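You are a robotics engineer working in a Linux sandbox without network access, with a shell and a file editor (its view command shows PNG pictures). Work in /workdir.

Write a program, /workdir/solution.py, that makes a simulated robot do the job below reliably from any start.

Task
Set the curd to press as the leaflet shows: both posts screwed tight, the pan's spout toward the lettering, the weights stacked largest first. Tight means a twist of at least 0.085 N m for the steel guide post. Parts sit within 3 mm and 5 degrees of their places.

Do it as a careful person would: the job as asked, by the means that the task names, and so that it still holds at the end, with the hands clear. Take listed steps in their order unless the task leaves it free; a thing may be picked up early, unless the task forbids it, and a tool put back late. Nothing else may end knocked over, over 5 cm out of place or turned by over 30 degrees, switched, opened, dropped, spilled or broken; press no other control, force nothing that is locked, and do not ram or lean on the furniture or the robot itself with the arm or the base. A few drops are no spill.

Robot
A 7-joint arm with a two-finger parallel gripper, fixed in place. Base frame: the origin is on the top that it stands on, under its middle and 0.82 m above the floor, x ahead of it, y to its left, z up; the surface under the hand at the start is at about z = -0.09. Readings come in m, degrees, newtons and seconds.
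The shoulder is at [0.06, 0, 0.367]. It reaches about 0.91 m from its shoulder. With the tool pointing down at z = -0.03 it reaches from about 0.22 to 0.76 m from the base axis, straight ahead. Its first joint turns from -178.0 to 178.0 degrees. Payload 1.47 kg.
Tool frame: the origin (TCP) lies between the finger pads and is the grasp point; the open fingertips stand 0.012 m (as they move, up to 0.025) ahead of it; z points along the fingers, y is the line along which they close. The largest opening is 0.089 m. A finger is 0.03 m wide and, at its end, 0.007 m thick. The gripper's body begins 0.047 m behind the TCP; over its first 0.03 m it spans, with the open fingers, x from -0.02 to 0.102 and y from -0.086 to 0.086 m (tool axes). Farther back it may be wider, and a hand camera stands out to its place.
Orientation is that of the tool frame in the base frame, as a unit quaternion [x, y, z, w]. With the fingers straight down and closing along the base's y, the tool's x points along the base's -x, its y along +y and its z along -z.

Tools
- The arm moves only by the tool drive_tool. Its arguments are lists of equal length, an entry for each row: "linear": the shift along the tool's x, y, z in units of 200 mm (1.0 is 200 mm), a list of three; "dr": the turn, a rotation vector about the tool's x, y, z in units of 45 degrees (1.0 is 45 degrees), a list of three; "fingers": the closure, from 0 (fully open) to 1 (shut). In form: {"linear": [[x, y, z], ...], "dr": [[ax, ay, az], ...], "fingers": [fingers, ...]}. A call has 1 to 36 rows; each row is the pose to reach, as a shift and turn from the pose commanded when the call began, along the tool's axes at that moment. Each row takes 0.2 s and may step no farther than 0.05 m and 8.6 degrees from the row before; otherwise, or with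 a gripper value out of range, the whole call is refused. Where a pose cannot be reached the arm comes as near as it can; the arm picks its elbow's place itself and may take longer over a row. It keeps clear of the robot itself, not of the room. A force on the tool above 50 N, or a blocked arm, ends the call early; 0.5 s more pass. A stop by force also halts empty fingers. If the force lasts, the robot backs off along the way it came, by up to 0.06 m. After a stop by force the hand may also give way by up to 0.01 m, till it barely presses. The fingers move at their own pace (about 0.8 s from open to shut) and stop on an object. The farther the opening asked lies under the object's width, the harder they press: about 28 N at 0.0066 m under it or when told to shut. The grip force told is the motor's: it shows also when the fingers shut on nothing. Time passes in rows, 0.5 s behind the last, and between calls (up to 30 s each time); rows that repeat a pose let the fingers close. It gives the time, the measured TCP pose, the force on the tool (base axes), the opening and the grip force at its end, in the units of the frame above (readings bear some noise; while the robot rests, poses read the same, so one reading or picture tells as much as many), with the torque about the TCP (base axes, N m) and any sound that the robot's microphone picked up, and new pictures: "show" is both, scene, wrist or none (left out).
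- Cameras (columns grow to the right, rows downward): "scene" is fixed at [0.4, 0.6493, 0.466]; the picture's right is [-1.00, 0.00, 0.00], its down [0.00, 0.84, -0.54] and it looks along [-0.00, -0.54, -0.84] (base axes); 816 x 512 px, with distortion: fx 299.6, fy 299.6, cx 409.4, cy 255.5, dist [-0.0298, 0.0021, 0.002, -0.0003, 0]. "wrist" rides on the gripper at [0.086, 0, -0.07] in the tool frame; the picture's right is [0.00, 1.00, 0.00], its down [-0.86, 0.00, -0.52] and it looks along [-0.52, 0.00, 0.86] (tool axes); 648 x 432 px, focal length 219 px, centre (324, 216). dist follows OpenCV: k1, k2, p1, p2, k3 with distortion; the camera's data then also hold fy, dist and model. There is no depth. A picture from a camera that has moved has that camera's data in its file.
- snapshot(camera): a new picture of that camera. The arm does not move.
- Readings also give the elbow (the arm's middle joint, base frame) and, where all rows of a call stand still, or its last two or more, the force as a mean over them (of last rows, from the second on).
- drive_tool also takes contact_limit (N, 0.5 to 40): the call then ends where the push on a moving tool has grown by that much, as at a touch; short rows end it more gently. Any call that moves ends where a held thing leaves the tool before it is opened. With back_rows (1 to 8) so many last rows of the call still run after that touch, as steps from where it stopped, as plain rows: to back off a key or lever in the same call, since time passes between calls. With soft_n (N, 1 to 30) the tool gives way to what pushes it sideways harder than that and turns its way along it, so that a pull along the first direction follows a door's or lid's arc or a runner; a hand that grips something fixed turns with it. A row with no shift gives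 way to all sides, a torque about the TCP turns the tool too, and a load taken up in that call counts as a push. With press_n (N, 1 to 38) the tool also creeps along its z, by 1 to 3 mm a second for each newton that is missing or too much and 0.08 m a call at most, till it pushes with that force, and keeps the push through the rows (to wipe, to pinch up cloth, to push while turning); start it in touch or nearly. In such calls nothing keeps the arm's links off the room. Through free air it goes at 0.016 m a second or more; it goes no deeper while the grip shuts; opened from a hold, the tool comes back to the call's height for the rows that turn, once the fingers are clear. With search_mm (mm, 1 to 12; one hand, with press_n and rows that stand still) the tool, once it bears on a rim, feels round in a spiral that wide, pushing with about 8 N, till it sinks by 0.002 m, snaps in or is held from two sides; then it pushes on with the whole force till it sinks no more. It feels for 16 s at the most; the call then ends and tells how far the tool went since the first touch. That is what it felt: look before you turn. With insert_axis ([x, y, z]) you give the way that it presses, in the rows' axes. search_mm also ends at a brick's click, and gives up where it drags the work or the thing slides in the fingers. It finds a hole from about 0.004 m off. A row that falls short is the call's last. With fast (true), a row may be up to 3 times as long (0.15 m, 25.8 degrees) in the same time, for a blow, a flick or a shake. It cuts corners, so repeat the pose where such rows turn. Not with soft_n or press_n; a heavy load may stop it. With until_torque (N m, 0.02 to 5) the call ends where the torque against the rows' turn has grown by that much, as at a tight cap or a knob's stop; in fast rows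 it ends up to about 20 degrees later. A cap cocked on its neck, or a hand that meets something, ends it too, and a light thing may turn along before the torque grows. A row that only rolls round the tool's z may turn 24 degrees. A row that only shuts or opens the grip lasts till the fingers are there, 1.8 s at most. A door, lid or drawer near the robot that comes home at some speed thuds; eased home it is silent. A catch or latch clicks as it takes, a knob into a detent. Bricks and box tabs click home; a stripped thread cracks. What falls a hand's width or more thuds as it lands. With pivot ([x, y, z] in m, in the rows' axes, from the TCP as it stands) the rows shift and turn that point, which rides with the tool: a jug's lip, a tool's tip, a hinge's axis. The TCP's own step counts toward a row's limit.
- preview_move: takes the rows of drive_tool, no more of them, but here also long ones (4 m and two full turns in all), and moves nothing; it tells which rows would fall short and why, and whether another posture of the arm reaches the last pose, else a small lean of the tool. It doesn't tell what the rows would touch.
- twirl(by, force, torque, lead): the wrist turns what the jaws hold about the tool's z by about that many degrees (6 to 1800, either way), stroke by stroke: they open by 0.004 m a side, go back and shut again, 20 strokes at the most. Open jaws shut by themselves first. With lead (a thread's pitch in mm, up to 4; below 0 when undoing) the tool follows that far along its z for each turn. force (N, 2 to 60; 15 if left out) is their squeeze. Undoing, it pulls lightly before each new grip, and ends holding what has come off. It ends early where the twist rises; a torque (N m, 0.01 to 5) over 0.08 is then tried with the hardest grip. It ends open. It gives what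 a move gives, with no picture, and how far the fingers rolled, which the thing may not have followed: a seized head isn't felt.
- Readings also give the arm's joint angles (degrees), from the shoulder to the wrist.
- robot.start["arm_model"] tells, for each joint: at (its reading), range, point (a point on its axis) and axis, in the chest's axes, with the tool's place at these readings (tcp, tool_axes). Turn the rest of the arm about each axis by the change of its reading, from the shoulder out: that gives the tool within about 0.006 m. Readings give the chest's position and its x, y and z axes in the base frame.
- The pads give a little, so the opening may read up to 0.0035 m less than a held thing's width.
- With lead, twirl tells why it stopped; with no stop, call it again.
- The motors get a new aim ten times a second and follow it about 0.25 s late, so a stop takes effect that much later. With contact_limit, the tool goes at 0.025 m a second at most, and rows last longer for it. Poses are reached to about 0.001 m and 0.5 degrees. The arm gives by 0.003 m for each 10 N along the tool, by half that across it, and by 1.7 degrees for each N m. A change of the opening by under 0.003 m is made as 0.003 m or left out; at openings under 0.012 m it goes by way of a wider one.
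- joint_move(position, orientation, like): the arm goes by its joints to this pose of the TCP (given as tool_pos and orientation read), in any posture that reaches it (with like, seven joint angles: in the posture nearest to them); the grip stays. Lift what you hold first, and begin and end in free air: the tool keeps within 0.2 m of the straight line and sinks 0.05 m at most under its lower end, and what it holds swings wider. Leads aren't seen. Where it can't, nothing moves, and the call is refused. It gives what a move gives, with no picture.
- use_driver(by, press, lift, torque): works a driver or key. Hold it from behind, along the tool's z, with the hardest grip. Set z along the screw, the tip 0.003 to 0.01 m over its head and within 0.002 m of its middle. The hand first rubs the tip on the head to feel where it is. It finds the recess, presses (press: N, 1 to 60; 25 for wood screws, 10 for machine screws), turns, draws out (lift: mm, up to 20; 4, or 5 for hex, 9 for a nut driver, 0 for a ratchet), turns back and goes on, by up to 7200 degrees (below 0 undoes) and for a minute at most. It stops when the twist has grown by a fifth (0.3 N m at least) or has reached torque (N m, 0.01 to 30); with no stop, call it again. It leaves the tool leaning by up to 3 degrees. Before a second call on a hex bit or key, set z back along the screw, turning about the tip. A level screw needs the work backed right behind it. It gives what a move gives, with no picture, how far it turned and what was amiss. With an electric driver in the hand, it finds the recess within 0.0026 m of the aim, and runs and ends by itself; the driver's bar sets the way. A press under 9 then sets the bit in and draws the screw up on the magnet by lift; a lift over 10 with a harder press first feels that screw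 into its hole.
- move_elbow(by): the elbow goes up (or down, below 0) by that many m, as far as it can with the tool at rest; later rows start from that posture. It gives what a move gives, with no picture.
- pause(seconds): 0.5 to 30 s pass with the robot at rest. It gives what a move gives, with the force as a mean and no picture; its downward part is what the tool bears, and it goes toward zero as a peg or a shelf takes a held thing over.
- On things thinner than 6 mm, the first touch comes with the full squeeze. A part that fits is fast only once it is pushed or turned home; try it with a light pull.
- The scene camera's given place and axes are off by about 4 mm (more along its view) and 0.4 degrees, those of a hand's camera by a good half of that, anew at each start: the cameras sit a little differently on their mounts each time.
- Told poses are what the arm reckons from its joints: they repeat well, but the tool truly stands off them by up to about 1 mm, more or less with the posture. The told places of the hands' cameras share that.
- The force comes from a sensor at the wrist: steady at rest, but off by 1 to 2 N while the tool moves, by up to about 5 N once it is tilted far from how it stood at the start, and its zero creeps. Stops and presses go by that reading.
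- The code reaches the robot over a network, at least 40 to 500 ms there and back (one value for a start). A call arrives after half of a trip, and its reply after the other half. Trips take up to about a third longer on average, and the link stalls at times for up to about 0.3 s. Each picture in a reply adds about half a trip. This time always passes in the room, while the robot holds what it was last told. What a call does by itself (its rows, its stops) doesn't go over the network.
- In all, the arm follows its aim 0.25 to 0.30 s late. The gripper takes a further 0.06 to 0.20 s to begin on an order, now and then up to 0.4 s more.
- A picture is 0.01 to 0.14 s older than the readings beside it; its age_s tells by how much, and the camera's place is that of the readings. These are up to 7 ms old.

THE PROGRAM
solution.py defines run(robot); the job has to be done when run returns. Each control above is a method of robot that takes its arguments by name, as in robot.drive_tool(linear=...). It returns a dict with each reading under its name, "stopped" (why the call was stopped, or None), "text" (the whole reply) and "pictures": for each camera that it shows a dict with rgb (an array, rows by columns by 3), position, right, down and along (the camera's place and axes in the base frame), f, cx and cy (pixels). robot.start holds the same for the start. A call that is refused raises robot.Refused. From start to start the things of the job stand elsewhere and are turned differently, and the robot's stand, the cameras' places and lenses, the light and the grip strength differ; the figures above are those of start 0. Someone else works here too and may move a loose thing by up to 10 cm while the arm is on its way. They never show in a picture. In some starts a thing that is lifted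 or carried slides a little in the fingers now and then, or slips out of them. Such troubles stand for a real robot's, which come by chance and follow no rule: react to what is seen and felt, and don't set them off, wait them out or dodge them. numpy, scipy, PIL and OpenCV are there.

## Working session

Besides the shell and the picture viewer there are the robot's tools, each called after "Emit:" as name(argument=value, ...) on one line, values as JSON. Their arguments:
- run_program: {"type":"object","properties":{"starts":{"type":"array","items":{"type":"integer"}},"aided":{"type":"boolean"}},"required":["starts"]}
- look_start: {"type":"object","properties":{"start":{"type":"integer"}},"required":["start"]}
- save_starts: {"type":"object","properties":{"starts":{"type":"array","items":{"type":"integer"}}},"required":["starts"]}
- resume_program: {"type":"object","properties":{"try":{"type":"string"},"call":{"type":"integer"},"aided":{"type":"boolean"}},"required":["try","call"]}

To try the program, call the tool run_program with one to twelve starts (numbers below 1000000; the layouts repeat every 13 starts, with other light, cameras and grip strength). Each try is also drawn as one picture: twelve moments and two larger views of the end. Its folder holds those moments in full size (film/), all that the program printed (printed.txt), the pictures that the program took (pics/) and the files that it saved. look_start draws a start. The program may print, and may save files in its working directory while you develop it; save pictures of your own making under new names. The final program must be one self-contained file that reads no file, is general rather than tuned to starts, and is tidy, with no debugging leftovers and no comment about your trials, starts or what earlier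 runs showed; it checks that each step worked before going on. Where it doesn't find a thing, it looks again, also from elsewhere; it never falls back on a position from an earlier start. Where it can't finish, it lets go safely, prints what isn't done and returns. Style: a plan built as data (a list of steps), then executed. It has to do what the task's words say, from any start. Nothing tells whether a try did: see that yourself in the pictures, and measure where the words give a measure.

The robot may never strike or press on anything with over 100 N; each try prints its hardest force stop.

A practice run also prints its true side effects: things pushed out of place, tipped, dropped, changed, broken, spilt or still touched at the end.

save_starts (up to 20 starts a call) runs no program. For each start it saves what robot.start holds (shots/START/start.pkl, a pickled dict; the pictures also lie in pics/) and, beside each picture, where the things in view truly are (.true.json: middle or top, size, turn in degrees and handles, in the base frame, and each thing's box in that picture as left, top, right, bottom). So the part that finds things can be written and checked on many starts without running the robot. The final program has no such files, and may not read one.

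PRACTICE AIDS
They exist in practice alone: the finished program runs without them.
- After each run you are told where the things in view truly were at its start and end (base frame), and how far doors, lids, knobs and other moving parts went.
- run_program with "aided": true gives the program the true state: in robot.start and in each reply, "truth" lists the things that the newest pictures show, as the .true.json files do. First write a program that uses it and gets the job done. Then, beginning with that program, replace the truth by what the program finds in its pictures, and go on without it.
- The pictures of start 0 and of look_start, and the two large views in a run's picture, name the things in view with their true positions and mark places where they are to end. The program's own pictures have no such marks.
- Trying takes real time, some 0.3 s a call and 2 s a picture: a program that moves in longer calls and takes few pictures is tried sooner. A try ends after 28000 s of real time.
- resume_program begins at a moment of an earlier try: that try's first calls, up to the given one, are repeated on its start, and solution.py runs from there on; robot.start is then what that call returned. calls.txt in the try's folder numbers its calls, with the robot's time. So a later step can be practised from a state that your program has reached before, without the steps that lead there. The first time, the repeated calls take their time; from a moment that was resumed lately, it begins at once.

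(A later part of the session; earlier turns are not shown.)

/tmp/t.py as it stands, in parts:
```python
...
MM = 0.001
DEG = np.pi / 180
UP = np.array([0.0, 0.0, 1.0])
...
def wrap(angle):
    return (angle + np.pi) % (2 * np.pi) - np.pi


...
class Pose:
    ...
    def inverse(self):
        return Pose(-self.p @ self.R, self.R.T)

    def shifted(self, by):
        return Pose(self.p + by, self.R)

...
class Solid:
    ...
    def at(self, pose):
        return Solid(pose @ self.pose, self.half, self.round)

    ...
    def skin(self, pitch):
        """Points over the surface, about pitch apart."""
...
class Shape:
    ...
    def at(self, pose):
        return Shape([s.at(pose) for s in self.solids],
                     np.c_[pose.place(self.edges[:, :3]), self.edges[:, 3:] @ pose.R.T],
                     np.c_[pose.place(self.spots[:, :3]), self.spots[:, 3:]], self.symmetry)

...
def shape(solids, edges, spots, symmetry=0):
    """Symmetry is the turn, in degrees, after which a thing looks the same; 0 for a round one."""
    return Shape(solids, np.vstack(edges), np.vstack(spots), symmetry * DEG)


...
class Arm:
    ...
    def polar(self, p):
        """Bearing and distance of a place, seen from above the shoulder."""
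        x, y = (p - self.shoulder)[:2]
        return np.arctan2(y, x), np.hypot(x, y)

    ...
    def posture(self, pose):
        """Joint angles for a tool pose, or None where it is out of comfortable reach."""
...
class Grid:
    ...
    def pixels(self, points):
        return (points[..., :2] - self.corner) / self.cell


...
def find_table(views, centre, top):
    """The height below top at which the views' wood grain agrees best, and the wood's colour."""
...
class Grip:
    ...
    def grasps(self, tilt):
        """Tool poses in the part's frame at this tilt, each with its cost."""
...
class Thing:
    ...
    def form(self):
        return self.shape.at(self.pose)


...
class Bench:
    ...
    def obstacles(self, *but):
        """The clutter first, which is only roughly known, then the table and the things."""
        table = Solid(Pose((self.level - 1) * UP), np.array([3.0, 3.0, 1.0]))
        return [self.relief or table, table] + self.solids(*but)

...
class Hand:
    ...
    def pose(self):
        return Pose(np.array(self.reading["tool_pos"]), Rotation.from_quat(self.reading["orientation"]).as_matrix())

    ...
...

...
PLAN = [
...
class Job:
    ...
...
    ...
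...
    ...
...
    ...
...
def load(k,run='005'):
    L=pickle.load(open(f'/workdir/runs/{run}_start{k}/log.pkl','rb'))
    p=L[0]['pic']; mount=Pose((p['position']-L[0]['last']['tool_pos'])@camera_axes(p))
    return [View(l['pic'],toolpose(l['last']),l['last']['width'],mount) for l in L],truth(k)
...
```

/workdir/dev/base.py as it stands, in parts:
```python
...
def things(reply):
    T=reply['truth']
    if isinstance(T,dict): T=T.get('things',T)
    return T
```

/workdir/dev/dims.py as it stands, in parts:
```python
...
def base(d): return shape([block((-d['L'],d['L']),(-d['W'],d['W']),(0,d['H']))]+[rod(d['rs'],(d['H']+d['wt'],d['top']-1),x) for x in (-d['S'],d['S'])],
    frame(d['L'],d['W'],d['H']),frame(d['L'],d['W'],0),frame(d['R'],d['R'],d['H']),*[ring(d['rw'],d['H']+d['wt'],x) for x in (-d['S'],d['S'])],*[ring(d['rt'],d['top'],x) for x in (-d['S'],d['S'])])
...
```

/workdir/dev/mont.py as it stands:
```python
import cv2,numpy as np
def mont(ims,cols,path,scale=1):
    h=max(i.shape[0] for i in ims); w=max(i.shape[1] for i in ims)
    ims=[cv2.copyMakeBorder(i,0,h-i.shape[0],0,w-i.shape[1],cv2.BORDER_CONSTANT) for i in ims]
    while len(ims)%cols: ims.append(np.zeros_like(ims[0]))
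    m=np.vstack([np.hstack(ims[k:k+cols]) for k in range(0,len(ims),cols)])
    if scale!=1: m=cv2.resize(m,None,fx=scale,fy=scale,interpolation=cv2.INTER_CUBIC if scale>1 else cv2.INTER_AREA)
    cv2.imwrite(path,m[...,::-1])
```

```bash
    def skin(self, width, load=()):
        """Points over the hand and its load, in the tool's frame."""
        return np.vstack([s.skin(8 * MM) for s in finger_solids(width) + HAND_BODY + list(load)])

    def gaps(self, q, skin, obstacles):
        """The distance of hand and arm from each obstacle, and from the robot's stand."""
        points = self.arm.forward(q)[0].place(skin)
        balls, radii = self.arm.links(q)
        middle = (points.min(0) + points.max(0)) / 2
        extent = np.linalg.norm(points - middle, axis=1).max()
        gaps = []
        for solid, first in [(s, 0) for s in obstacles] + [(s, -12) for s in STAND]:
            gap = (solid.distance(balls[first:]) - radii[first:]).min()
            near = solid.distance(middle) < extent + 0.03
            gaps.append(min(gap, solid.distance(points).min()) if near else gap)
        return np.array(gaps)

    def cost(self, pose, skin, obstacles, least=1 * MM):
        """How cramped a tool pose is; infinite where it is out of reach or too near a known thing."""
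        q = self.arm.posture(pose)
        if q is None:
            return np.inf
        gaps = self.gaps(q, skin, obstacles)
        if gaps[1:].min() < least:
            return np.inf
        crowding = np.clip(1 - gaps / 0.025, 0, 2) ** 2
        return 4 * crowding[2:].sum() + crowding[0] + (q[6] / np.pi) ** 2 + (q[4] / (60 * DEG)) ** 2

    def raised(self, pose, level):
        """A pose within reach over the given one."""
        bearing, distance = self.arm.polar(pose.p)
        for out, R in ((distance, pose.R), (np.clip(distance, 0.27, 0.66), pose.R),
                       (np.clip(distance, 0.27, 0.66), pointing_down(pose.yaw))):
            via = Pose(self.arm.at_polar(bearing, out, max(level, pose.p[2])), R)
            if self.arm.posture(via) is not None:
                return via
        return pose

    def route(self, goal, margin):
        """Poses to pass on the lowest way to goal that keeps the margin, or None."""
        start, end = np.radians(self.reading["joint angles"]), self.arm.posture(goal)
        if end is None:
            return None
        skin = self.skin(self.width, self.held.shape.at(self.hold).solids if self.held else ())
        obstacles = self.bench.obstacles(self.held)
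        ends = [(self.arm.forward(q)[0], self.gaps(q, skin, obstacles) - 3 * MM) for q in (start, end)]

        def free(q):
            """Right over an end, the hand may come as near to things as it does there."""
            marks = np.array([np.zeros(3), CAMERA])
            here = self.arm.forward(q)[0].place(marks)
            needed = [gaps + 0.3 * np.hypot(*(here - tool.place(marks)).T[:2]).max() for tool, gaps in ends]
            return np.all(self.gaps(q, skin, obstacles) > np.minimum(np.minimum(*needed), margin))

        def clear(a, b):
            way = np.linspace(a, b, 2 + int(np.abs((b - a) * (1, 1, 1, 1, 0.5, 0.5, 0.4)).max() / (2 * DEG)))
            tcp = np.array([self.arm.forward(q)[0].p for q in way])
            return tcp[:, 2].min() > min(tcp[0, 2], tcp[-1, 2]) - 0.04 \
                and np.linalg.norm(tcp - np.linspace(tcp[0], tcp[-1], len(tcp)), axis=1).max() < 0.17 \
                and all(map(free, way[1:]))

        if clear(start, end):
            return [goal]
        for level in np.arange(min(self.pose.p[2], goal.p[2]) + 0.025, self.bench.level + 0.52, 0.025):
            first, last = self.raised(self.pose, level), self.raised(goal, level)
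            tops = [self.arm.posture(first), self.arm.posture(last)]
            if any(q is None for q in tops):
                continue
            middle = self.raised(self.arm.forward(np.mean(tops, axis=0))[0], level)
            for stops in ([first, last], [first, middle, last]):
                postures = [start] + [self.arm.posture(pose) for pose in stops] + [end]
                if all(q is not None for q in postures) and all(map(clear, postures, postures[1:])):
                    kept, before = [], self.pose
                    for stop in stops:
                        if min(np.linalg.norm(stop.p - other.p) for other in (before, goal)) > 2 * MM:
                            kept.append(stop)
                    return kept + [goal]
        return None

    def swing(self, goal):
        """Go to goal by the joints, with the elbow on top."""
        return self.call("joint_move", goal, position=goal.p.tolist(),
                         orientation=Rotation.from_matrix(goal.R).as_quat().tolist(),
                         like=np.degrees(self.arm.posture(goal)).tolist())

    def travel(self, goal):
        stops = self.route(goal, 0.025) or self.route(goal, 0.008)
        if not stops:
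            raise Trouble("there is no clear way")
        for stop in stops:
            if not self.swing(stop):
                raise Trouble(f"the move ended early: {self.reading['stopped']}")
E
cat > src/70_job.py <<'E'


# ---------------------------------------------------------------- the job

TIGHT = 0.14
TILTS = np.array([0, 5, 10, 16, 22, 28, 36, 44]) * DEG
IN_HAND = np.array([1.5 * MM, 0.6 * MM, 0.7 * MM, 0.4 * DEG, 1.2 * DEG, 1.5 * DEG])


@dataclass
class Step:
    """A part and its place on the base, in millimetres.

    It slides down by entry before it sits. It is centred on the part named as its guide, and the thread draws it
    down by thread.
    """
    part: str
    x: float
    z: float
    entry: float
    guide: str = None
    thread: float = 0.0


PLAN = [
    Step("first post", x=STUDS[0], z=27, entry=7, thread=5),
    Step("second post", x=STUDS[1], z=27, entry=7, thread=5),
    Step("pan", x=0, z=20.8, entry=4),
    Step("curd", x=0, z=30.8, entry=3),
    Step("hoop", x=0, z=24.8, entry=46, guide="curd"),
    Step("follower", x=0, z=70.8, entry=24, guide="hoop"),
    Step("bar", x=0, z=126.8, entry=60),
    Step("large weight", x=0, z=142, entry=85, guide="bar"),
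    Step("medium weight", x=0, z=170, entry=57, guide="bar"),
    Step("small weight", x=0, z=193, entry=34, guide="bar"),
]


class Job:
    def __init__(self, robot):
        self.bench = Bench(robot.start)
        self.hand = Hand(robot, self.bench)
        self.arm, self.things, self.base = self.hand.arm, self.bench.things, self.bench.base

    # ------------------------------------------------------------ finding

    def views_from(self, poses):
        views = []
        for pose in poses:
            try:
                self.hand.travel(pose)
                views.append(self.hand.look())
            except Trouble:
                continue
        return views

    def overview(self, bearing, turns):
        """Views of the near and the far part of the table, from above the leaflets."""
        return self.views_from(
            Pose(self.arm.at_polar(bearing + turn_ * DEG, distance, self.bench.level + 0.33),
                 pointing_down(bearing + turn_ * DEG, tilt * DEG))
            for k, turn_ in enumerate(turns) for distance, tilt in [(0.38, 5), (0.58, 28)][::1 if k % 2 else -1])

    def close_view(self, target, yaw, tilt):
        """A view of target from as near as there is room for, if any."""
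        R, skin, obstacles = pointing_down(yaw, tilt), self.hand.skin(self.hand.width), self.bench.obstacles()
        poses = [Pose(target - R @ (CAMERA + distance * SIGHT), R) for distance in (0.19, 0.22, 0.25, 0.29, 0.34)]
        return self.views_from([p for p in poses if self.hand.cost(p, skin, obstacles, 0.02) < np.inf][:1])

    def find_base(self):
        hand, bench = self.hand, self.bench
        hand.rise(0.1)
        bearing, z, views = self.arm.polar(hand.pose.p)[0], hand.pose.p[2], []
        centre = self.arm.at_polar(bearing, 0.4, z)
        for turns in ((0, -25, 25), (55, 85), (-55, -85)):
            views += self.views_from(Pose(self.arm.at_polar(bearing + a * DEG, 0.5, z), pointing_down(bearing + a * DEG, 20 * DEG))
                                     for a in turns)
            level, bench.table = find_table(views, centre, z - 0.25)
            scan = Scan(views, Grid(centre, 0.7, 4 * MM), level, bench.table)
            poses = [fit(views, BASE, pose, spread(10, 10, 0.1, 5), (6, 4, 3, 2, 2)) for pose in scan.candidates(BASE, 4)]
            merit, pose = max(((bench.merit(self.base, pose, views), pose) for pose in poses),
                              key=lambda entry: entry[0], default=(0, None))
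            if merit > 0.45:
                self.base.pose, bench.level = pose, pose.p[2]
                return
        raise Trouble("the base was not found")

    def calibrate(self, views):
        """Correct the camera's mount and the table's height on the base."""
        pose = fit(views, BASE, self.base.pose, spread(10, 10, 0.05, 5), (8, 6, 4, 3, 3, 2, 2, 2),
                   self.bench.solids(self.base), self.bench.mount)
        self.base.pose, self.bench.level = upright(pose.p, pose.yaw), pose.p[2]

    def find_things(self):
        bench, views = self.bench, []
        bearing, centre = self.arm.polar(self.base.pose.p)[0], self.base.pose.p
        posts = [t for t in self.things.values() if t.shape is POST]
        leaflets = [t for t in self.things.values() if t.shape is LEAFLET]
        missing = [t for t in self.things.values() if t not in posts + leaflets + [self.base]]
        for turns in ((-35, 0, 35), (70, 18, -18, -70)):
            views += self.overview(bearing, turns)
            self.calibrate(views)
            bench.search(leaflets, views, centre, 0.75, 0.36)
            missing = bench.search(missing, views, centre, 0.6, 0.42)
            if all(thing.shape is COASTER for thing in missing):
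                break
        else:
            raise Trouble("not found: " + ", ".join(thing.name for thing in missing))
        self.stand_posts()
        known = bench.solids(*leaflets)
        bench.relief = Relief(views, Grid(centre, 0.7, 6 * MM), bench.level, bench.table, known)
        return views

    def stand_posts(self):
        for name, x in zip(("first post", "second post"), RACK_HOLES):
            self.things[name].pose = self.things["rack"].pose @ Pose(np.array([x, 0, 8]) * MM)

    def study_base(self, views):
        """Measure the base from all round, and turn its frame so that the lettering faces its -y."""
        sides = {}
        for side in (-1, 1):
            outward = self.base.pose.yaw + side * np.pi / 2
            sides[side] = []
            for aside, tilt in ((-35, -15), (35, -15), (-50, 0), (50, 0), (0, 0), (-65, -15), (65, -15)):
                if len(sides[side]) < 2:
                    face = self.base.pose.place([0, side * 0.04, 0.02])
                    sides[side] += self.close_view(face, outward + aside * DEG, tilt * DEG)
        close = sides[-1] + sides[1] + self.close_view(self.base.pose.p, self.arm.polar(self.base.pose.p)[0], 25 * DEG)
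        self.calibrate(close + views)
        marks = {side: [m for m in (lettering(v, self.base.pose, side) for v in sides[side]) if m is not None] for side in sides}
        marks = {side: np.mean(marks[side]) if marks[side] else 0.1 for side in sides}
        if abs(marks[1] - marks[-1]) < 0.04:
            raise Trouble("the lettering was not found")
        if marks[1] > marks[-1]:
            self.base.pose = upright(self.base.pose.p, self.base.pose.yaw + np.pi)

    def survey(self):
        self.find_base()
        views = self.find_things()
        self.study_base(views)
        for thing in self.things.values():
            if thing.grip:
                thing.pose = fit(views, thing.shape, thing.pose, thing.leeway, (3, 2, 2), self.bench.solids(thing))

    def sight(self, thing, views):
        """Bring a loose thing's pose up to date. Tells whether the views show it."""
        if thing.shape is POST:
            pose = fit(views, POST, thing.pose, thing.leeway, (8, 6, 4, 3, 2, 2), self.bench.solids(thing))
            seen = self.bench.merit(thing, pose, views) > 0.35
            thing.pose = pose if seen else thing.pose
            return seen
        return not self.bench.search([thing], views, thing.pose.p, 0.17, 0.42)

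    def find_again(self, thing):
        bearing, views = self.arm.polar(thing.pose.p)[0], []
        for turns, half in (((0,), 0.25), ((-30, 30), 0.7)):
            views += self.overview(bearing, turns)
            if not self.bench.search([thing], views, thing.pose.p, half, 0.42):
                return
        raise Trouble("it was not found again")

    # ------------------------------------------------------------ planning

    def places(self, step):
        """The poses in the base's frame at which the step's part may be let go."""
        symmetry = self.things[step.part].shape.symmetry or 15 * DEG
        place = np.array([step.x, 0, step.z + step.thread]) * MM
        if step.guide:
            guide = self.things[step.guide].seat
            place[:2] = guide.place([0, 0, (step.z + step.entry) * MM - guide.p[2]])[:2] * (0.6 if step.guide == "curd" else 1)
        return [upright(place, yaw) for yaw in np.arange(0, 2 * np.pi - DEG, symmetry)]

    def best_goal(self, thing, grasp, goals, lift, costs):
        """The cheapest goal for a part held by this grasp, with its cost. Costs keeps those of tool poses."""
        best = np.inf, None
        for goal in goals:
            tool = goal @ grasp
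            key = tuple(np.round(np.r_[tool.p, tool.R.ravel()], 3))
            if key not in costs:
                reachable = self.arm.posture(tool.shifted(lift * UP)) is not None
                skin, obstacles = self.hand.skin((thing.grip.width + 10) * MM), self.bench.obstacles(thing)
                costs[key] = self.hand.cost(tool, skin, obstacles) if reachable else np.inf
            if costs[key] < best[0]:
                best = costs[key], goal
        return best

    def best_grasp(self, thing, goals, lift):
        """A tool pose in the part's frame that fits both where it is and at one of the goals, or None."""
        skin, obstacles = self.hand.skin(thing.grip.approach), self.bench.obstacles()
        best, costs = (np.inf, None), {}
        for tilt in TILTS:
            if tilt / (5 * DEG) < best[0]:
                for grasp, cost in (entry for way in {tilt, -tilt} for entry in thing.grip.grasps(way)):
                    tool = thing.pose @ grasp
                    cost += tilt / (5 * DEG) + self.hand.cost(tool, skin, obstacles)
                    if cost < best[0] and self.arm.posture(tool.shifted(0.05 * UP)) is not None:
                        cost += self.best_goal(thing, grasp, goals, lift, costs)[0]
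                        best = min(best, (cost, grasp), key=lambda entry: entry[0])
        return best[1]

    def free_places(self, thing):
        """Poses for a part on bare table, well within reach and near where it is."""
        obstacles, middle = self.bench.obstacles(thing), []
        del obstacles[1]
        for bearing in self.arm.polar(thing.pose.p)[0] + np.arange(-90, 91, 2.5) * DEG:
            middle += [self.arm.at_polar(bearing, distance, self.bench.level) for distance in np.arange(0.33, 0.66, 0.02)]
        middle = np.array(middle)
        room = np.min([solid.distance(middle + 0.005 * UP) for solid in obstacles + STAND], axis=0) - thing.shape.radius
        merit = np.minimum(room, 0.04) - 0.05 * np.linalg.norm(middle - thing.pose.p, axis=1)
        if room[merit.argmax()] < 0:
            raise Trouble("there is no free place on the table")
        return [upright(middle[merit.argmax()], yaw * DEG) for yaw in range(0, 360, 15)]

    # ------------------------------------------------------------ handling

    def take(self, thing, goals, lift):
        """Pick a part up. Tells whether its grasp fits a goal; if not, it fits a free place on the table."""
        hand = self.hand
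        for _ in range(5):
            planned = thing.pose
            direct = self.best_grasp(thing, goals, lift)
            grasp = direct or self.best_grasp(thing, self.free_places(thing), 0.03)
            if not grasp:
                raise Trouble("there is no way to grasp it")
            hand.jaws(thing.grip.approach)
            hand.travel(hand.raised(planned @ grasp, (planned @ grasp).p[2] + 0.09))
            views = [hand.look()]
            for above in (0.04, 0):
                if not self.sight(thing, views):
                    self.find_again(thing)
                    break
                if np.linalg.norm(thing.pose.p - planned.p) > 0.012:
                    break
                if not thing.shape.symmetry:
                    thing.pose = thing.pose @ upright(np.zeros(3), (thing.pose.inverse() @ planned).yaw)
                elif abs(wrap(thing.pose.yaw - planned.yaw)) > 10 * DEG:
                    thing.pose = thing.pose @ upright(np.zeros(3), np.pi * (thing.shape.symmetry < 4))
                    if abs(wrap(thing.pose.yaw - planned.yaw)) > 10 * DEG:
                        break
                if not hand.slide((thing.pose @ grasp).shifted(above * UP), step=4 * MM, contact_limit=5):
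                    hand.rise(0.05)
                    break
                views = [hand.look()] if above else []
            else:
                self.grip(thing)
                return bool(direct)
        raise Trouble("the fingers did not get round it")

    def grip(self, thing):
        hand = self.hand
        hand.jaws(thing.grip.opening * MM)
        hand.held, hand.hold = thing, hand.pose.inverse() @ thing.pose
        if not thing.grip.places[0][1]:
            hand.hold.p[1] -= hand.hold.place([0, 0, thing.grip.height * MM])[1]
        self.feel()
        hand.rise(0.045, step=6 * MM)
        self.regard()

    def feel(self):
        """Make sure by the fingers that the part is in them."""
        hand, grip = self.hand, self.hand.held.grip
        if abs(hand.width - (grip.opening or grip.width) * MM) > (2 if grip.width < 4 else 4) * MM or hand.reading["grasp_force"] < 1:
            hand.held.pose, hand.held = hand.pose @ hand.hold, None
            raise Trouble("it is not in the fingers")

    def regard(self):
        """Measure how the part sits in the fingers. Returns the view."""
        hand = self.hand
        self.feel()
        view, form = hand.look(), hand.held.shape.at(hand.hold)

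        def tried(start, leeway):
            pose = fit([view], form, view.tool @ start, leeway, (6, 4, 3, 2, 2))
            return agreement([view], form.at(pose), self.bench.table)[0], pose

        best = tried(Pose(np.zeros(3)), IN_HAND)
        if best[0] < 0.6:
            slid = max((tried(Pose(np.array([x, 0, z]) * MM, turn([0, a * DEG, 0])), 3 * IN_HAND)
                        for x in (-4, 0, 4) for z in (0, 4, 8) for a in (-5, 0, 5)), key=lambda entry: entry[0])
            best = slid if slid[0] > best[0] + 0.1 else best
        if best[0] < 0.3:
            raise Trouble("it is not seen in the fingers")
        hand.hold = view.tool.inverse() @ best[1] @ hand.hold
        return view

    def lower(self, z):
        """Lower the part till it bears, its foot at about height z. Tells whether it got there."""
        hand = self.hand

        def above():
            return (hand.pose @ hand.hold).p[2] - z

        entered = above() - 0.009
        for _ in range(5):
            before = above()
            for level, step in ((max(entered, 0.004), 1.2 * MM), (0.004, 4 * MM), (-0.003, 0.7 * MM)):
                if above() > level + MM and not hand.rise(level - above(), step=step, contact_limit=3):
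                    break
            self.feel()
            if above() < 2 * MM or above() > before - MM:
                break
        return above() < 2 * MM

    def release(self):
        hand, thing = self.hand, self.hand.held
        thing.pose, hand.held = hand.pose @ hand.hold, None
        hand.jaws((thing.grip.width + 12) * MM)

    def put_down(self):
        """Set the part on a free place of the table."""
        hand = self.hand
        _, goal = self.best_goal(hand.held, hand.hold.inverse(), self.free_places(hand.held), 0.03, {})
        if not goal:
            raise Trouble("it cannot be put down")
        hand.travel((goal @ hand.hold.inverse()).shifted(0.02 * UP))
        self.regard()
        hand.slide((goal @ hand.hold.inverse()).shifted(0.006 * UP), step=4 * MM, contact_limit=3)
        self.lower(goal.p[2])
        self.release()
        hand.rise(0.05)

    def insert(self, step):
        """Bring the part over its place by eye, then lower it by feel."""
        hand, thing, entry = self.hand, self.hand.held, step.entry * MM
        _, goal = self.best_goal(thing, hand.hold.inverse(), [self.base.pose @ p for p in self.places(step)], entry + 0.02, {})
        if not goal:
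            raise Trouble("it cannot be set as it is held")
        place, press = self.base.pose.inverse() @ goal, self.base.pose
        hand.travel((goal @ hand.hold.inverse()).shifted((entry + 0.02) * UP))
        for x, y in ((0, 0), (0, 0), (1.2, 0), (-0.6, 1), (-0.6, -1)):
            for _ in range(3):
                view = self.regard()
                press = self.bench.follow_press(view, thing.shape.at(view.tool @ hand.hold).solids)
                if not press:
                    raise Trouble("the press is not seen")
                over = (press @ place @ hand.hold.inverse()).shifted(np.array([x * MM, y * MM, entry + 0.004]))
                settled = np.linalg.norm(over.p - hand.pose.p) < 3 * MM
                hand.slide(over, step=4 * MM, contact_limit=5)
                if settled:
                    break
            if self.lower((press @ place).p[2]):
                return
            hand.slide(Pose(np.r_[hand.aim.p[:2], over.p[2] + 0.004], hand.aim.R), step=5 * MM)
        raise Trouble("it did not go into its place")

    def screw(self, post):
        """Turn a post that stands on its stud till it is tight."""
        hand, rolled = self.hand, 0
        top = post.pose.place([0, 0, 0.16])
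        if not hand.slide(Pose(top - 0.018 * UP, pointing_down(hand.pose.yaw)), step=3 * MM, contact_limit=8):
            raise Trouble("the fingers did not get round it")
        for _ in range(5):
            hand.call("twirl", by=1800, force=15, torque=TIGHT, lead=1.25)
            hand.asked = hand.width
            rolled += hand.reading["fingers rolled"]
            if hand.reading["stopped"]:
                return
        raise Trouble("it does not tighten")

    def check(self, step):
        """Measure where the part has come to sit."""
        hand, thing = self.hand, self.things[step.part]
        top = thing.pose.p[2] + thing.shape.edges[:, 2].max()
        hand.rise(max(top + 0.05 - hand.pose.p[2], 0.04))
        view = hand.look()
        press = self.bench.follow_press(view, thing.form.solids)
        if not press:
            raise Trouble("the press is not seen")
        others = self.bench.solids(thing)
        thing.pose = fit([view], thing.shape, thing.pose, spread(2, 1, 0.5, 2), (6, 4, 3, 2, 2), others)
        seat = press.inverse() @ thing.pose
        off = seat.p / MM - (step.x, 0, step.z)
        twist = abs(wrap(seat.yaw * 2 * np.pi / thing.shape.symmetry)) * thing.shape.symmetry / (2 * np.pi) if thing.shape.symmetry else 0
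        print(step.part, "off", off, "twist", twist / DEG, "lean", seat.lean / DEG, agreement([view], thing.form, self.bench.table, others))
        if np.hypot(*off[:2]) > 2.5 or max(twist, seat.lean) > 3.5 * DEG:
            raise Trouble("it does not sit right")
        thing.seat = seat

    def perform(self, step):
        hand, thing = self.hand, self.things[step.part]
        for attempt in range(5):
            try:
                while not hand.held:
                    goals = [self.base.pose @ place for place in self.places(step)]
                    if not self.take(thing, goals, step.entry * MM + 0.02):
                        self.put_down()
                self.insert(step)
                self.release()
                if step.thread:
                    self.screw(thing)
                    thing.pose = thing.pose.shifted(-step.thread * MM * UP)
                self.check(step)
                return
            except Trouble as trouble:
                print(f"{step.part}: {trouble}")
                hand.rise(0.02)
        raise Trouble(f"the {step.part} could not be set")


def run(robot):
    job, left = Job(robot), list(PLAN)
    try:
        job.survey()
        while left:
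            job.perform(left[0])
            del left[0]
    except Trouble as trouble:
        print(f"Stopped: {trouble}. Not done: " + ", ".join(step.part for step in left))
    job.hand.rise(0.05)
E
sed -i 's/^CAMERA = .*/CAMERA, SIGHT = np.array([0.086, 0.0, -0.07]), np.array([-0.516, 0.0, 0.857])/' src/30_arm.py
cat > dev/trace.py <<'E'


# ---- dev tracing
import pickle, time as _time, sys as _sys
np.set_printoptions(precision=1, suppress=True, linewidth=200)
_LOG = []
_NAMES = {'base': 'cheese press base', 'pan': 'blue whey pan', 'curd': 'wrapped curd', 'hoop': 'perforated cheese hoop', 'follower': 'wooden follower', 'bar': 'pressing bar',
          'large weight': 'large iron weight', 'medium weight': 'medium iron weight', 'small weight': 'small iron weight', 'first post': 'steel guide post', 'second post': 'steel guide post'}
_TRUTH = [[]]
def _err(thing, pose):
    c = [t for t in _TRUTH[0] if t['name'] == _NAMES.get(thing.name)]
    if not c: return ''
    h = thing.shape.edges[:, 2].max()
    mid = pose.place([0, -0.013 if thing.name == 'pan' else 0, h / 2])
    t = min(c, key=lambda t: np.linalg.norm(mid - t['centre']))
    s = f" err {(mid - t['centre']) / MM} lean {pose.lean / DEG:.1f}/{t['tilt']}"
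    return s + (f" yaw {(pose.yaw / DEG - t['yaw'] + 180) % 360 - 180:.1f}" if thing.shape.symmetry else '')
def _where():
    f, out = _sys._getframe(2), []
    while f:
        if isinstance(f.f_locals.get('self'), Job) and f.f_code.co_name[0] not in '<_': out.append(f.f_code.co_name)
        f = f.f_back
    return '/'.join(out[:2][::-1])
_call = Hand.call
def _traced_call(self, control, aim=None, **a):
    ok = _call(self, control, aim, **a); r = self.reading
    miss = (self.pose.p - aim.p) / MM if aim else ''
    stop = (r['stopped'] or '')[:90]
    print(f"   {r['time']:6.1f} {control[:5]} {_where()} p {self.pose.p / MM} miss {miss} F {r['force']} w {r['width'] / MM:.1f} g {r['grasp_force']}",
          '' if ok else 'NOT OK ' + (stop or r['text'][-150:].replace('\n', '|')), f"rolled {r['fingers rolled']} Tz {r['ft_torque'][2]}" if control == 'twirl' else '', r.get('sound') or '', flush=True)
    extra = [k for k in r if k not in _KNOWN]
    if extra: print('      keys', {k: r[k] for k in extra})
    return ok
_KNOWN = {'stopped', 'text', 'time', 'tool_pos', 'orientation', 'force', 'ft_torque', 'width', 'grasp_force', 'joint angles', 'elbow', "joints allow a turn about the tool's z of", 'chest position', 'chest axes', 'pictures', 'truth', 'mean force', 'fingers rolled', 'strokes'}
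Hand.call = _traced_call
def _look(self):
    reply = self.robot.snapshot(camera='wrist'); picture = reply['pictures']['wrist']; _TRUTH[0] = reply.get('truth', [])
    b = self.bench
    _LOG.append(dict(where=_where(), time=self.reading['time'], jpg=cv2.imencode('.png', picture['rgb'])[1], pic={k: v for k, v in picture.items() if k != 'rgb'}, tool=(self.pose.p, self.pose.R), width=self.width,
                     mount=(b.mount.p, b.mount.R), level=b.level, table=b.table, held=self.held and self.held.name, hold=self.held and (self.hold.p.copy(), self.hold.R), truth=_TRUTH[0],
                     things={n: (t.pose.p, t.pose.R, t.seat and (t.seat.p, t.seat.R)) for n, t in b.things.items() if t.pose}))
    with open('log.pkl', 'ab') as f: pickle.dump(_LOG[-1], f)
    _LOG[-1] = None
    print(f'   view {len(_LOG) - 1}')
    return View(picture, self.pose, self.width, b.mount)
Hand.look = _look
def _after(cls, name, report):
    inner = getattr(cls, name)
    def _outer(self, *a, **k):
        t0 = _time.process_time(); out = inner(self, *a, **k); text = report(self, out, *a, **k)
        if text is not None: print(f'  {name}: {text} [{_time.process_time() - t0:.1f}s]', flush=True)
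        return out
    setattr(cls, name, _outer)
_after(Job, 'calibrate', lambda s, o, v: f"{len(v)} views mount {s.bench.mount.p / MM} {turn_of(s.bench.mount.R) / DEG * 10} level {s.bench.level / MM:.1f}" + _err(s.base, s.base.pose))
_after(Bench, 'search', lambda s, o, things, views, *a: '; '.join(f"{t.name} " + ('MISSING' if t in o else f"{s.merit(t, t.pose, views):.2f}" + (_err(t, t.pose) if len(things) == 1 else '')) for t in things))
_after(Job, 'sight', lambda s, o, t, v: f"{t.name} {o} {s.bench.merit(t, t.pose, v):.2f}" + _err(t, t.pose) if t.shape is POST else None)
_after(Job, 'regard', lambda s, v: f"{s.hand.held.name} {agreement([v], s.hand.held.shape.at(v.tool @ s.hand.hold), s.bench.table)[0]:.2f} hold {s.hand.hold.p / MM} {s.hand.hold.R[:2, 2] / DEG}" + _err(s.hand.held, v.tool @ s.hand.hold))
_after(Bench, 'follow_press', lambda s, o, v, h: 'NOT SEEN' if not o else f"{agreement([v], s.press().at(o), s.table, h)[0]:.2f}" + _err(s.base, o))
_after(Job, 'best_grasp', lambda s, o, t, *a: f"{t.name} r {s.arm.polar(t.pose.p)[1]:.3f} " + (f"tilt {o.lean / DEG:.0f} at {o.p / MM} yaw {wrap((t.pose @ o).yaw - s.arm.polar(t.pose.p)[0]) / DEG:.0f}" if o else 'NONE'))
_after(Job, 'lower', lambda s, o, z: f"{o} above {((s.hand.pose @ s.hand.hold).p[2] - z) / MM:.1f}")
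_after(Hand, 'route', lambda s, o, g, m: None if o else f'NONE margin {m}')
_lettering = lettering
def lettering(view, base, side):
    m = _lettering(view, base, side); print('  lettering', side, m and round(float(m), 3)); return m
E
cat > build.sh <<'E'
#!/bin/bash
cd /workdir; cat src/[0-9][0-9]_*.py > solution.py
for f in "$@"; do cat dev/$f.py >> solution.py; done
python3 -m py_compile solution.py && rm -rf __pycache__
E
chmod +x build.sh; ./build.sh trace
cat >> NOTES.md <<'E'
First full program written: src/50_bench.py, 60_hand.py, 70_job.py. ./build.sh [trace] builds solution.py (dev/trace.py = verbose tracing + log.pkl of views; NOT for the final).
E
cat > dev/fake.py <<'E'
# a kinematic stand-in for the robot, to shake out coding errors: replays nothing, moves perfectly, pictures from the nearest survey view
E
rm dev/fake.py
cat > /tmp/a.py <<'E'
for k in map(int,sys.argv[1:]):
    V,T=load(k); V=V[2:]; S=pickle.load(open(f'shots/{k}/start.pkl','rb'))
    class R: start=S
    J=Job(R); B=J.bench; B.mount=V[0].mount; t0=time.time()
    B.level,B.table=find_table(V,T['base'].p,0.1+T['base'].p[2]); J.base.pose=T['base']
    J.overview=lambda *a: V
    J.find_things(); print(k,'found %.1fs'%(time.time()-t0),[n for n,t in J.things.items() if not t.pose])
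    if k in (0,6): 
        im=(np.clip((B.relief.distances<0).sum(0)*18,0,255)).astype(np.uint8); cv2.imwrite(f'/tmp/rel{k}.png',im[::-1])
    for step in PLAN:
        t0=time.time(); th=J.things[step.part]; goals=[J.base.pose@p for p in J.places(step)]
        g=J.best_grasp(th,goals,step.entry*MM+0.02); tag=''
        if not g:
            fp=J.free_places(th); g=J.best_grasp(th,fp,0.03); tag='STAGED %.2f'%np.linalg.norm(fp[0].p-th.pose.p)
            if g: th.pose=J.best_goal(th,g,fp,0.03,{})[1]; g=J.best_grasp(th,goals,step.entry*MM+0.02)
        if not g: print('   NO GRASP',step.part,tag); th.seat=J.places(step)[0]; th.pose=goals[0]; continue
        c,goal=J.best_goal(th,g,goals,step.entry*MM+0.02,{})
        H=J.hand; P=(th.pose@g).shifted(0.045*UP); H.reading=dict(S,tool_pos=P.p,orientation=Rotation.from_matrix(P.R).as_quat(),width=th.grip.width*MM); H.reading['joint angles']=np.degrees(H.arm.posture(P)); H.held,H.hold=th,g.inverse()
        t1=time.time(); r=H.route((goal@g).shifted((step.entry*MM+0.02)*UP),0.025); H.held=None
        print('   %-13s r%.2f tilt %2.0f pick %.1f place %.1f'%(step.part,J.arm.polar(th.pose.p)[1],g.lean/DEG,H.cost(th.pose@g,H.skin(th.grip.approach),B.obstacles()),c),'route',r and [round(((p@g.inverse()).p[2]-B.level)/MM) for p in r],'%.1f+%.1fs'%(t1-t0,time.time()-t1),tag,flush=True)
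        th.pose=goal; th.seat=J.base.pose.inverse()@goal
E
cp /tmp/a.py dev/t_plan.py; cat src/[0-9][0-9]_*.py dev/data.py dev/t_plan.py > /tmp/t.py && python3 /tmp/t.py 0 6 3
```

```text
0 found 9.0s []
   first post    r0.48 tilt  0 pick 1.4 place 0.0 route [78, 78, 59] 0.4+0.1s 
   second post   r0.52 tilt  0 pick 1.3 place 0.0 route [78, 78, 59] 0.4+0.1s 
   pan           r0.71 tilt  0 pick 7.9 place 3.1 route None 1.9+2.5s 
   curd          r0.60 tilt  0 pick 1.4 place 9.1 route None 3.8+2.0s 
   hoop          r0.77 tilt 28 pick 1.8 place 8.9 route None 2.7+3.3s 
   follower      r0.70 tilt  5 pick 1.6 place 2.9 route [120, 120, 115] 2.0+0.3s 
   bar           r0.58 tilt  0 pick 1.4 place 0.0 route [220, 220, 207] 0.4+0.5s 
   large weight  r0.49 tilt  0 pick 1.4 place 2.6 route [270, 270, 247] 1.8+0.7s 
   medium weight r0.74 tilt 16 pick 1.6 place 2.5 route [270, 270, 247] 2.3+1.2s 
   small weight  r0.66 tilt  0 pick 1.3 place 2.1 route [270, 270, 247] 1.6+0.8s 
6 found 9.6s []
   first post    r0.74 tilt  5 pick 1.9 place 0.0 route [78, 78, 59] 0.7+0.1s 
   second post   r0.71 tilt  0 pick 1.3 place 0.0 route [78, 78, 59] 0.5+0.3s 
   pan           r0.33 tilt  0 pick 8.0 place 2.9 route None 1.4+2.5s 
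   curd          r0.66 tilt  0 pick 1.6 place 9.4 route None 4.3+2.7s 
   hoop          r0.17 tilt 16 pick 1.4 place 4.7 route [145, 145, 91] 1.6+0.5s 
   follower      r0.51 tilt  0 pick 1.5 place 2.1 route [220, 220, 115] 1.1+0.6s 
   bar           r0.30 tilt  0 pick 1.3 place 0.1 route [220, 220, 207] 0.4+0.6s 
   large weight  r0.59 tilt  0 pick 2.5 place 2.6 route [245, 247] 2.2+0.5s 
   medium weight r0.33 tilt  0 pick 1.7 place 1.9 route [270, 270, 247] 1.4+1.2s 
   small weight  r0.21 tilt  5 pick 1.4 place 2.2 route [220, 247] 1.2+0.9s 
3 found 8.8s []
   first post    r0.49 tilt  0 pick 1.4 place 0.0 route [78, 78, 59] 0.4+0.1s 
   second post   r0.53 tilt  0 pick 1.3 place 0.0 route [78, 78, 59] 0.3+0.0s Traceback (most recent call last):
  File "/tmp/t.py", line 1346, in <module>
    fp=J.free_places(th); g=J.best_grasp(th,fp,0.03); tag='STAGED %.2f'%np.linalg.norm(fp[0].p-th.pose.p)
  File "/tmp/t.py", line 1115, in free_places
    raise Trouble("there is no free place on the table")
Trouble: there is no free place on the table
```

```bash
cd /workdir && cat > /tmp/b.py <<'E'
ims=[]
for k in (3,0):
    V,T=load(k); V=V[2:]; S=pickle.load(open(f'shots/{k}/start.pkl','rb'))
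    class R: start=S
    J=Job(R); B=J.bench; B.mount=V[0].mount; H=J.hand
    B.level,B.table=find_table(V,T['base'].p,0.1+T['base'].p[2]); J.base.pose=T['base']
    J.overview=lambda *a: V
    J.find_things()
    im=cv2.cvtColor((np.clip((B.relief.distances<0).sum(0)*18,0,255)).astype(np.uint8),cv2.COLOR_GRAY2RGB); im=cv2.resize(im,None,fx=3,fy=3,interpolation=0)
    for t in J.things.values():
        if t.pose:
            for u in B.relief.grid.pixels(t.form.edges[:,:3])*3+1: cv2.circle(im,tuple(u.astype(int)),1,(255,0,0),-1)
    for r in (0.33,0.66,0.72): cv2.circle(im,tuple((B.relief.grid.pixels(J.arm.shoulder)*3).astype(int)),int(r/0.002),(0,200,0))
    ims.append(im[::-1])
    for step in PLAN[:2]: th=J.things[step.part]; th.seat=J.places(step)[0]; th.pose=J.base.pose@th.seat
    th=J.things['pan']; goal=J.base.pose@J.places(PLAN[2])[0]; print('pan yaw rel',wrap(th.pose.yaw-J.arm.polar(th.pose.p)[0])/DEG,'base rel',wrap(goal.yaw-J.arm.polar(goal.p)[0])/DEG)
    if k==3:
      for tilt in TILTS:
        for g,c in th.grip.grasps(tilt):
            q=J.arm.posture(th.pose@g)
            if q is None: continue
            a=H.gaps(q,H.skin(th.grip.approach),B.obstacles())[1:].min(); q2=J.arm.posture(goal@g)
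            b=H.gaps(q2,H.skin(0.0127),B.obstacles(th))[1:].min() if q2 is not None else np.nan
            print('%.0f'%(tilt/DEG),g.p/MM,'%.0f pick %.1f up %s place %.1f'%(g.yaw/DEG,a/MM,J.arm.posture((th.pose@g).shifted(0.05*UP)) is not None,b/MM))
    else:
        g=J.best_grasp(th,[goal],0.024); skin=H.skin(0.003,th.shape.at(g.inverse()).solids); O=B.obstacles(th); P=(goal@g).shifted(0.024*UP)
        for z in np.arange(0,0.3,0.03):
            a=H.gaps(J.arm.posture(P.shifted(z*UP)),skin,O); print(round(z,2),np.argsort(a)[:4],np.sort(a)[:4]/MM)
mont(ims,2,'pics/a.png')
E
cat src/[0-9][0-9]_*.py dev/data.py /tmp/b.py > /tmp/t.py && python3 /tmp/t.py
```

```text
pan yaw rel 87.51307905144868 base rel 120.12061279458406
16 [-46.6   31.49  34.15] -90 pick 2.0 up True place nan
22 [-46.6  21.   34.8] -90 pick 2.1 up True place nan
22 [-46.6  34.   34.8] -90 pick 1.2 up True place nan
22 [46.6 34.  34.8] -90 pick -5.1 up True place nan
22 [46.6 21.  34.8] -90 pick -2.7 up True place nan
28 [-46.6   10.71  35.14] -90 pick 2.1 up True place nan
28 [-46.6   23.71  35.14] -90 pick 2.1 up True place nan
28 [-46.6   36.71  35.14] -90 pick 0.1 up True place nan
28 [46.6  36.71 35.14] -90 pick -14.7 up True place nan
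28 [46.6  23.71 35.14] -90 pick -18.5 up True place nan
28 [46.6  10.71 35.14] -90 pick -18.7 up True place nan
pan yaw rel 109.56067204651646 base rel 102.09477066926773
0.0 [2 7 8 4] [20.34 22.79 27.24 33.92]
0.03 [7 8 0 4] [22.72 27.9  48.52 49.6 ]
0.06 [ 7  8  0 18] [ 23.54  29.18  66.51 150.56]
0.09 [ 8  7 18 21] [ 29.18  29.19 169.07 205.07]
0.12 [ 8  7 18 21] [ 29.16  29.19 189.85 221.94]
0.15 [ 8  7 18 21] [ 29.72  29.82 212.39 240.95]
0.18 [ 8  7 18 21] [ 46.19  46.19 236.31 261.81]
0.21 [ 7  8 18  0] [218.5  218.53 252.86 266.03]
0.24 [ 7  8 18  0] [246.9  246.92 261.23 266.03]
0.27 [18  0  7  8] [261.23 266.03 275.55 275.56]
```

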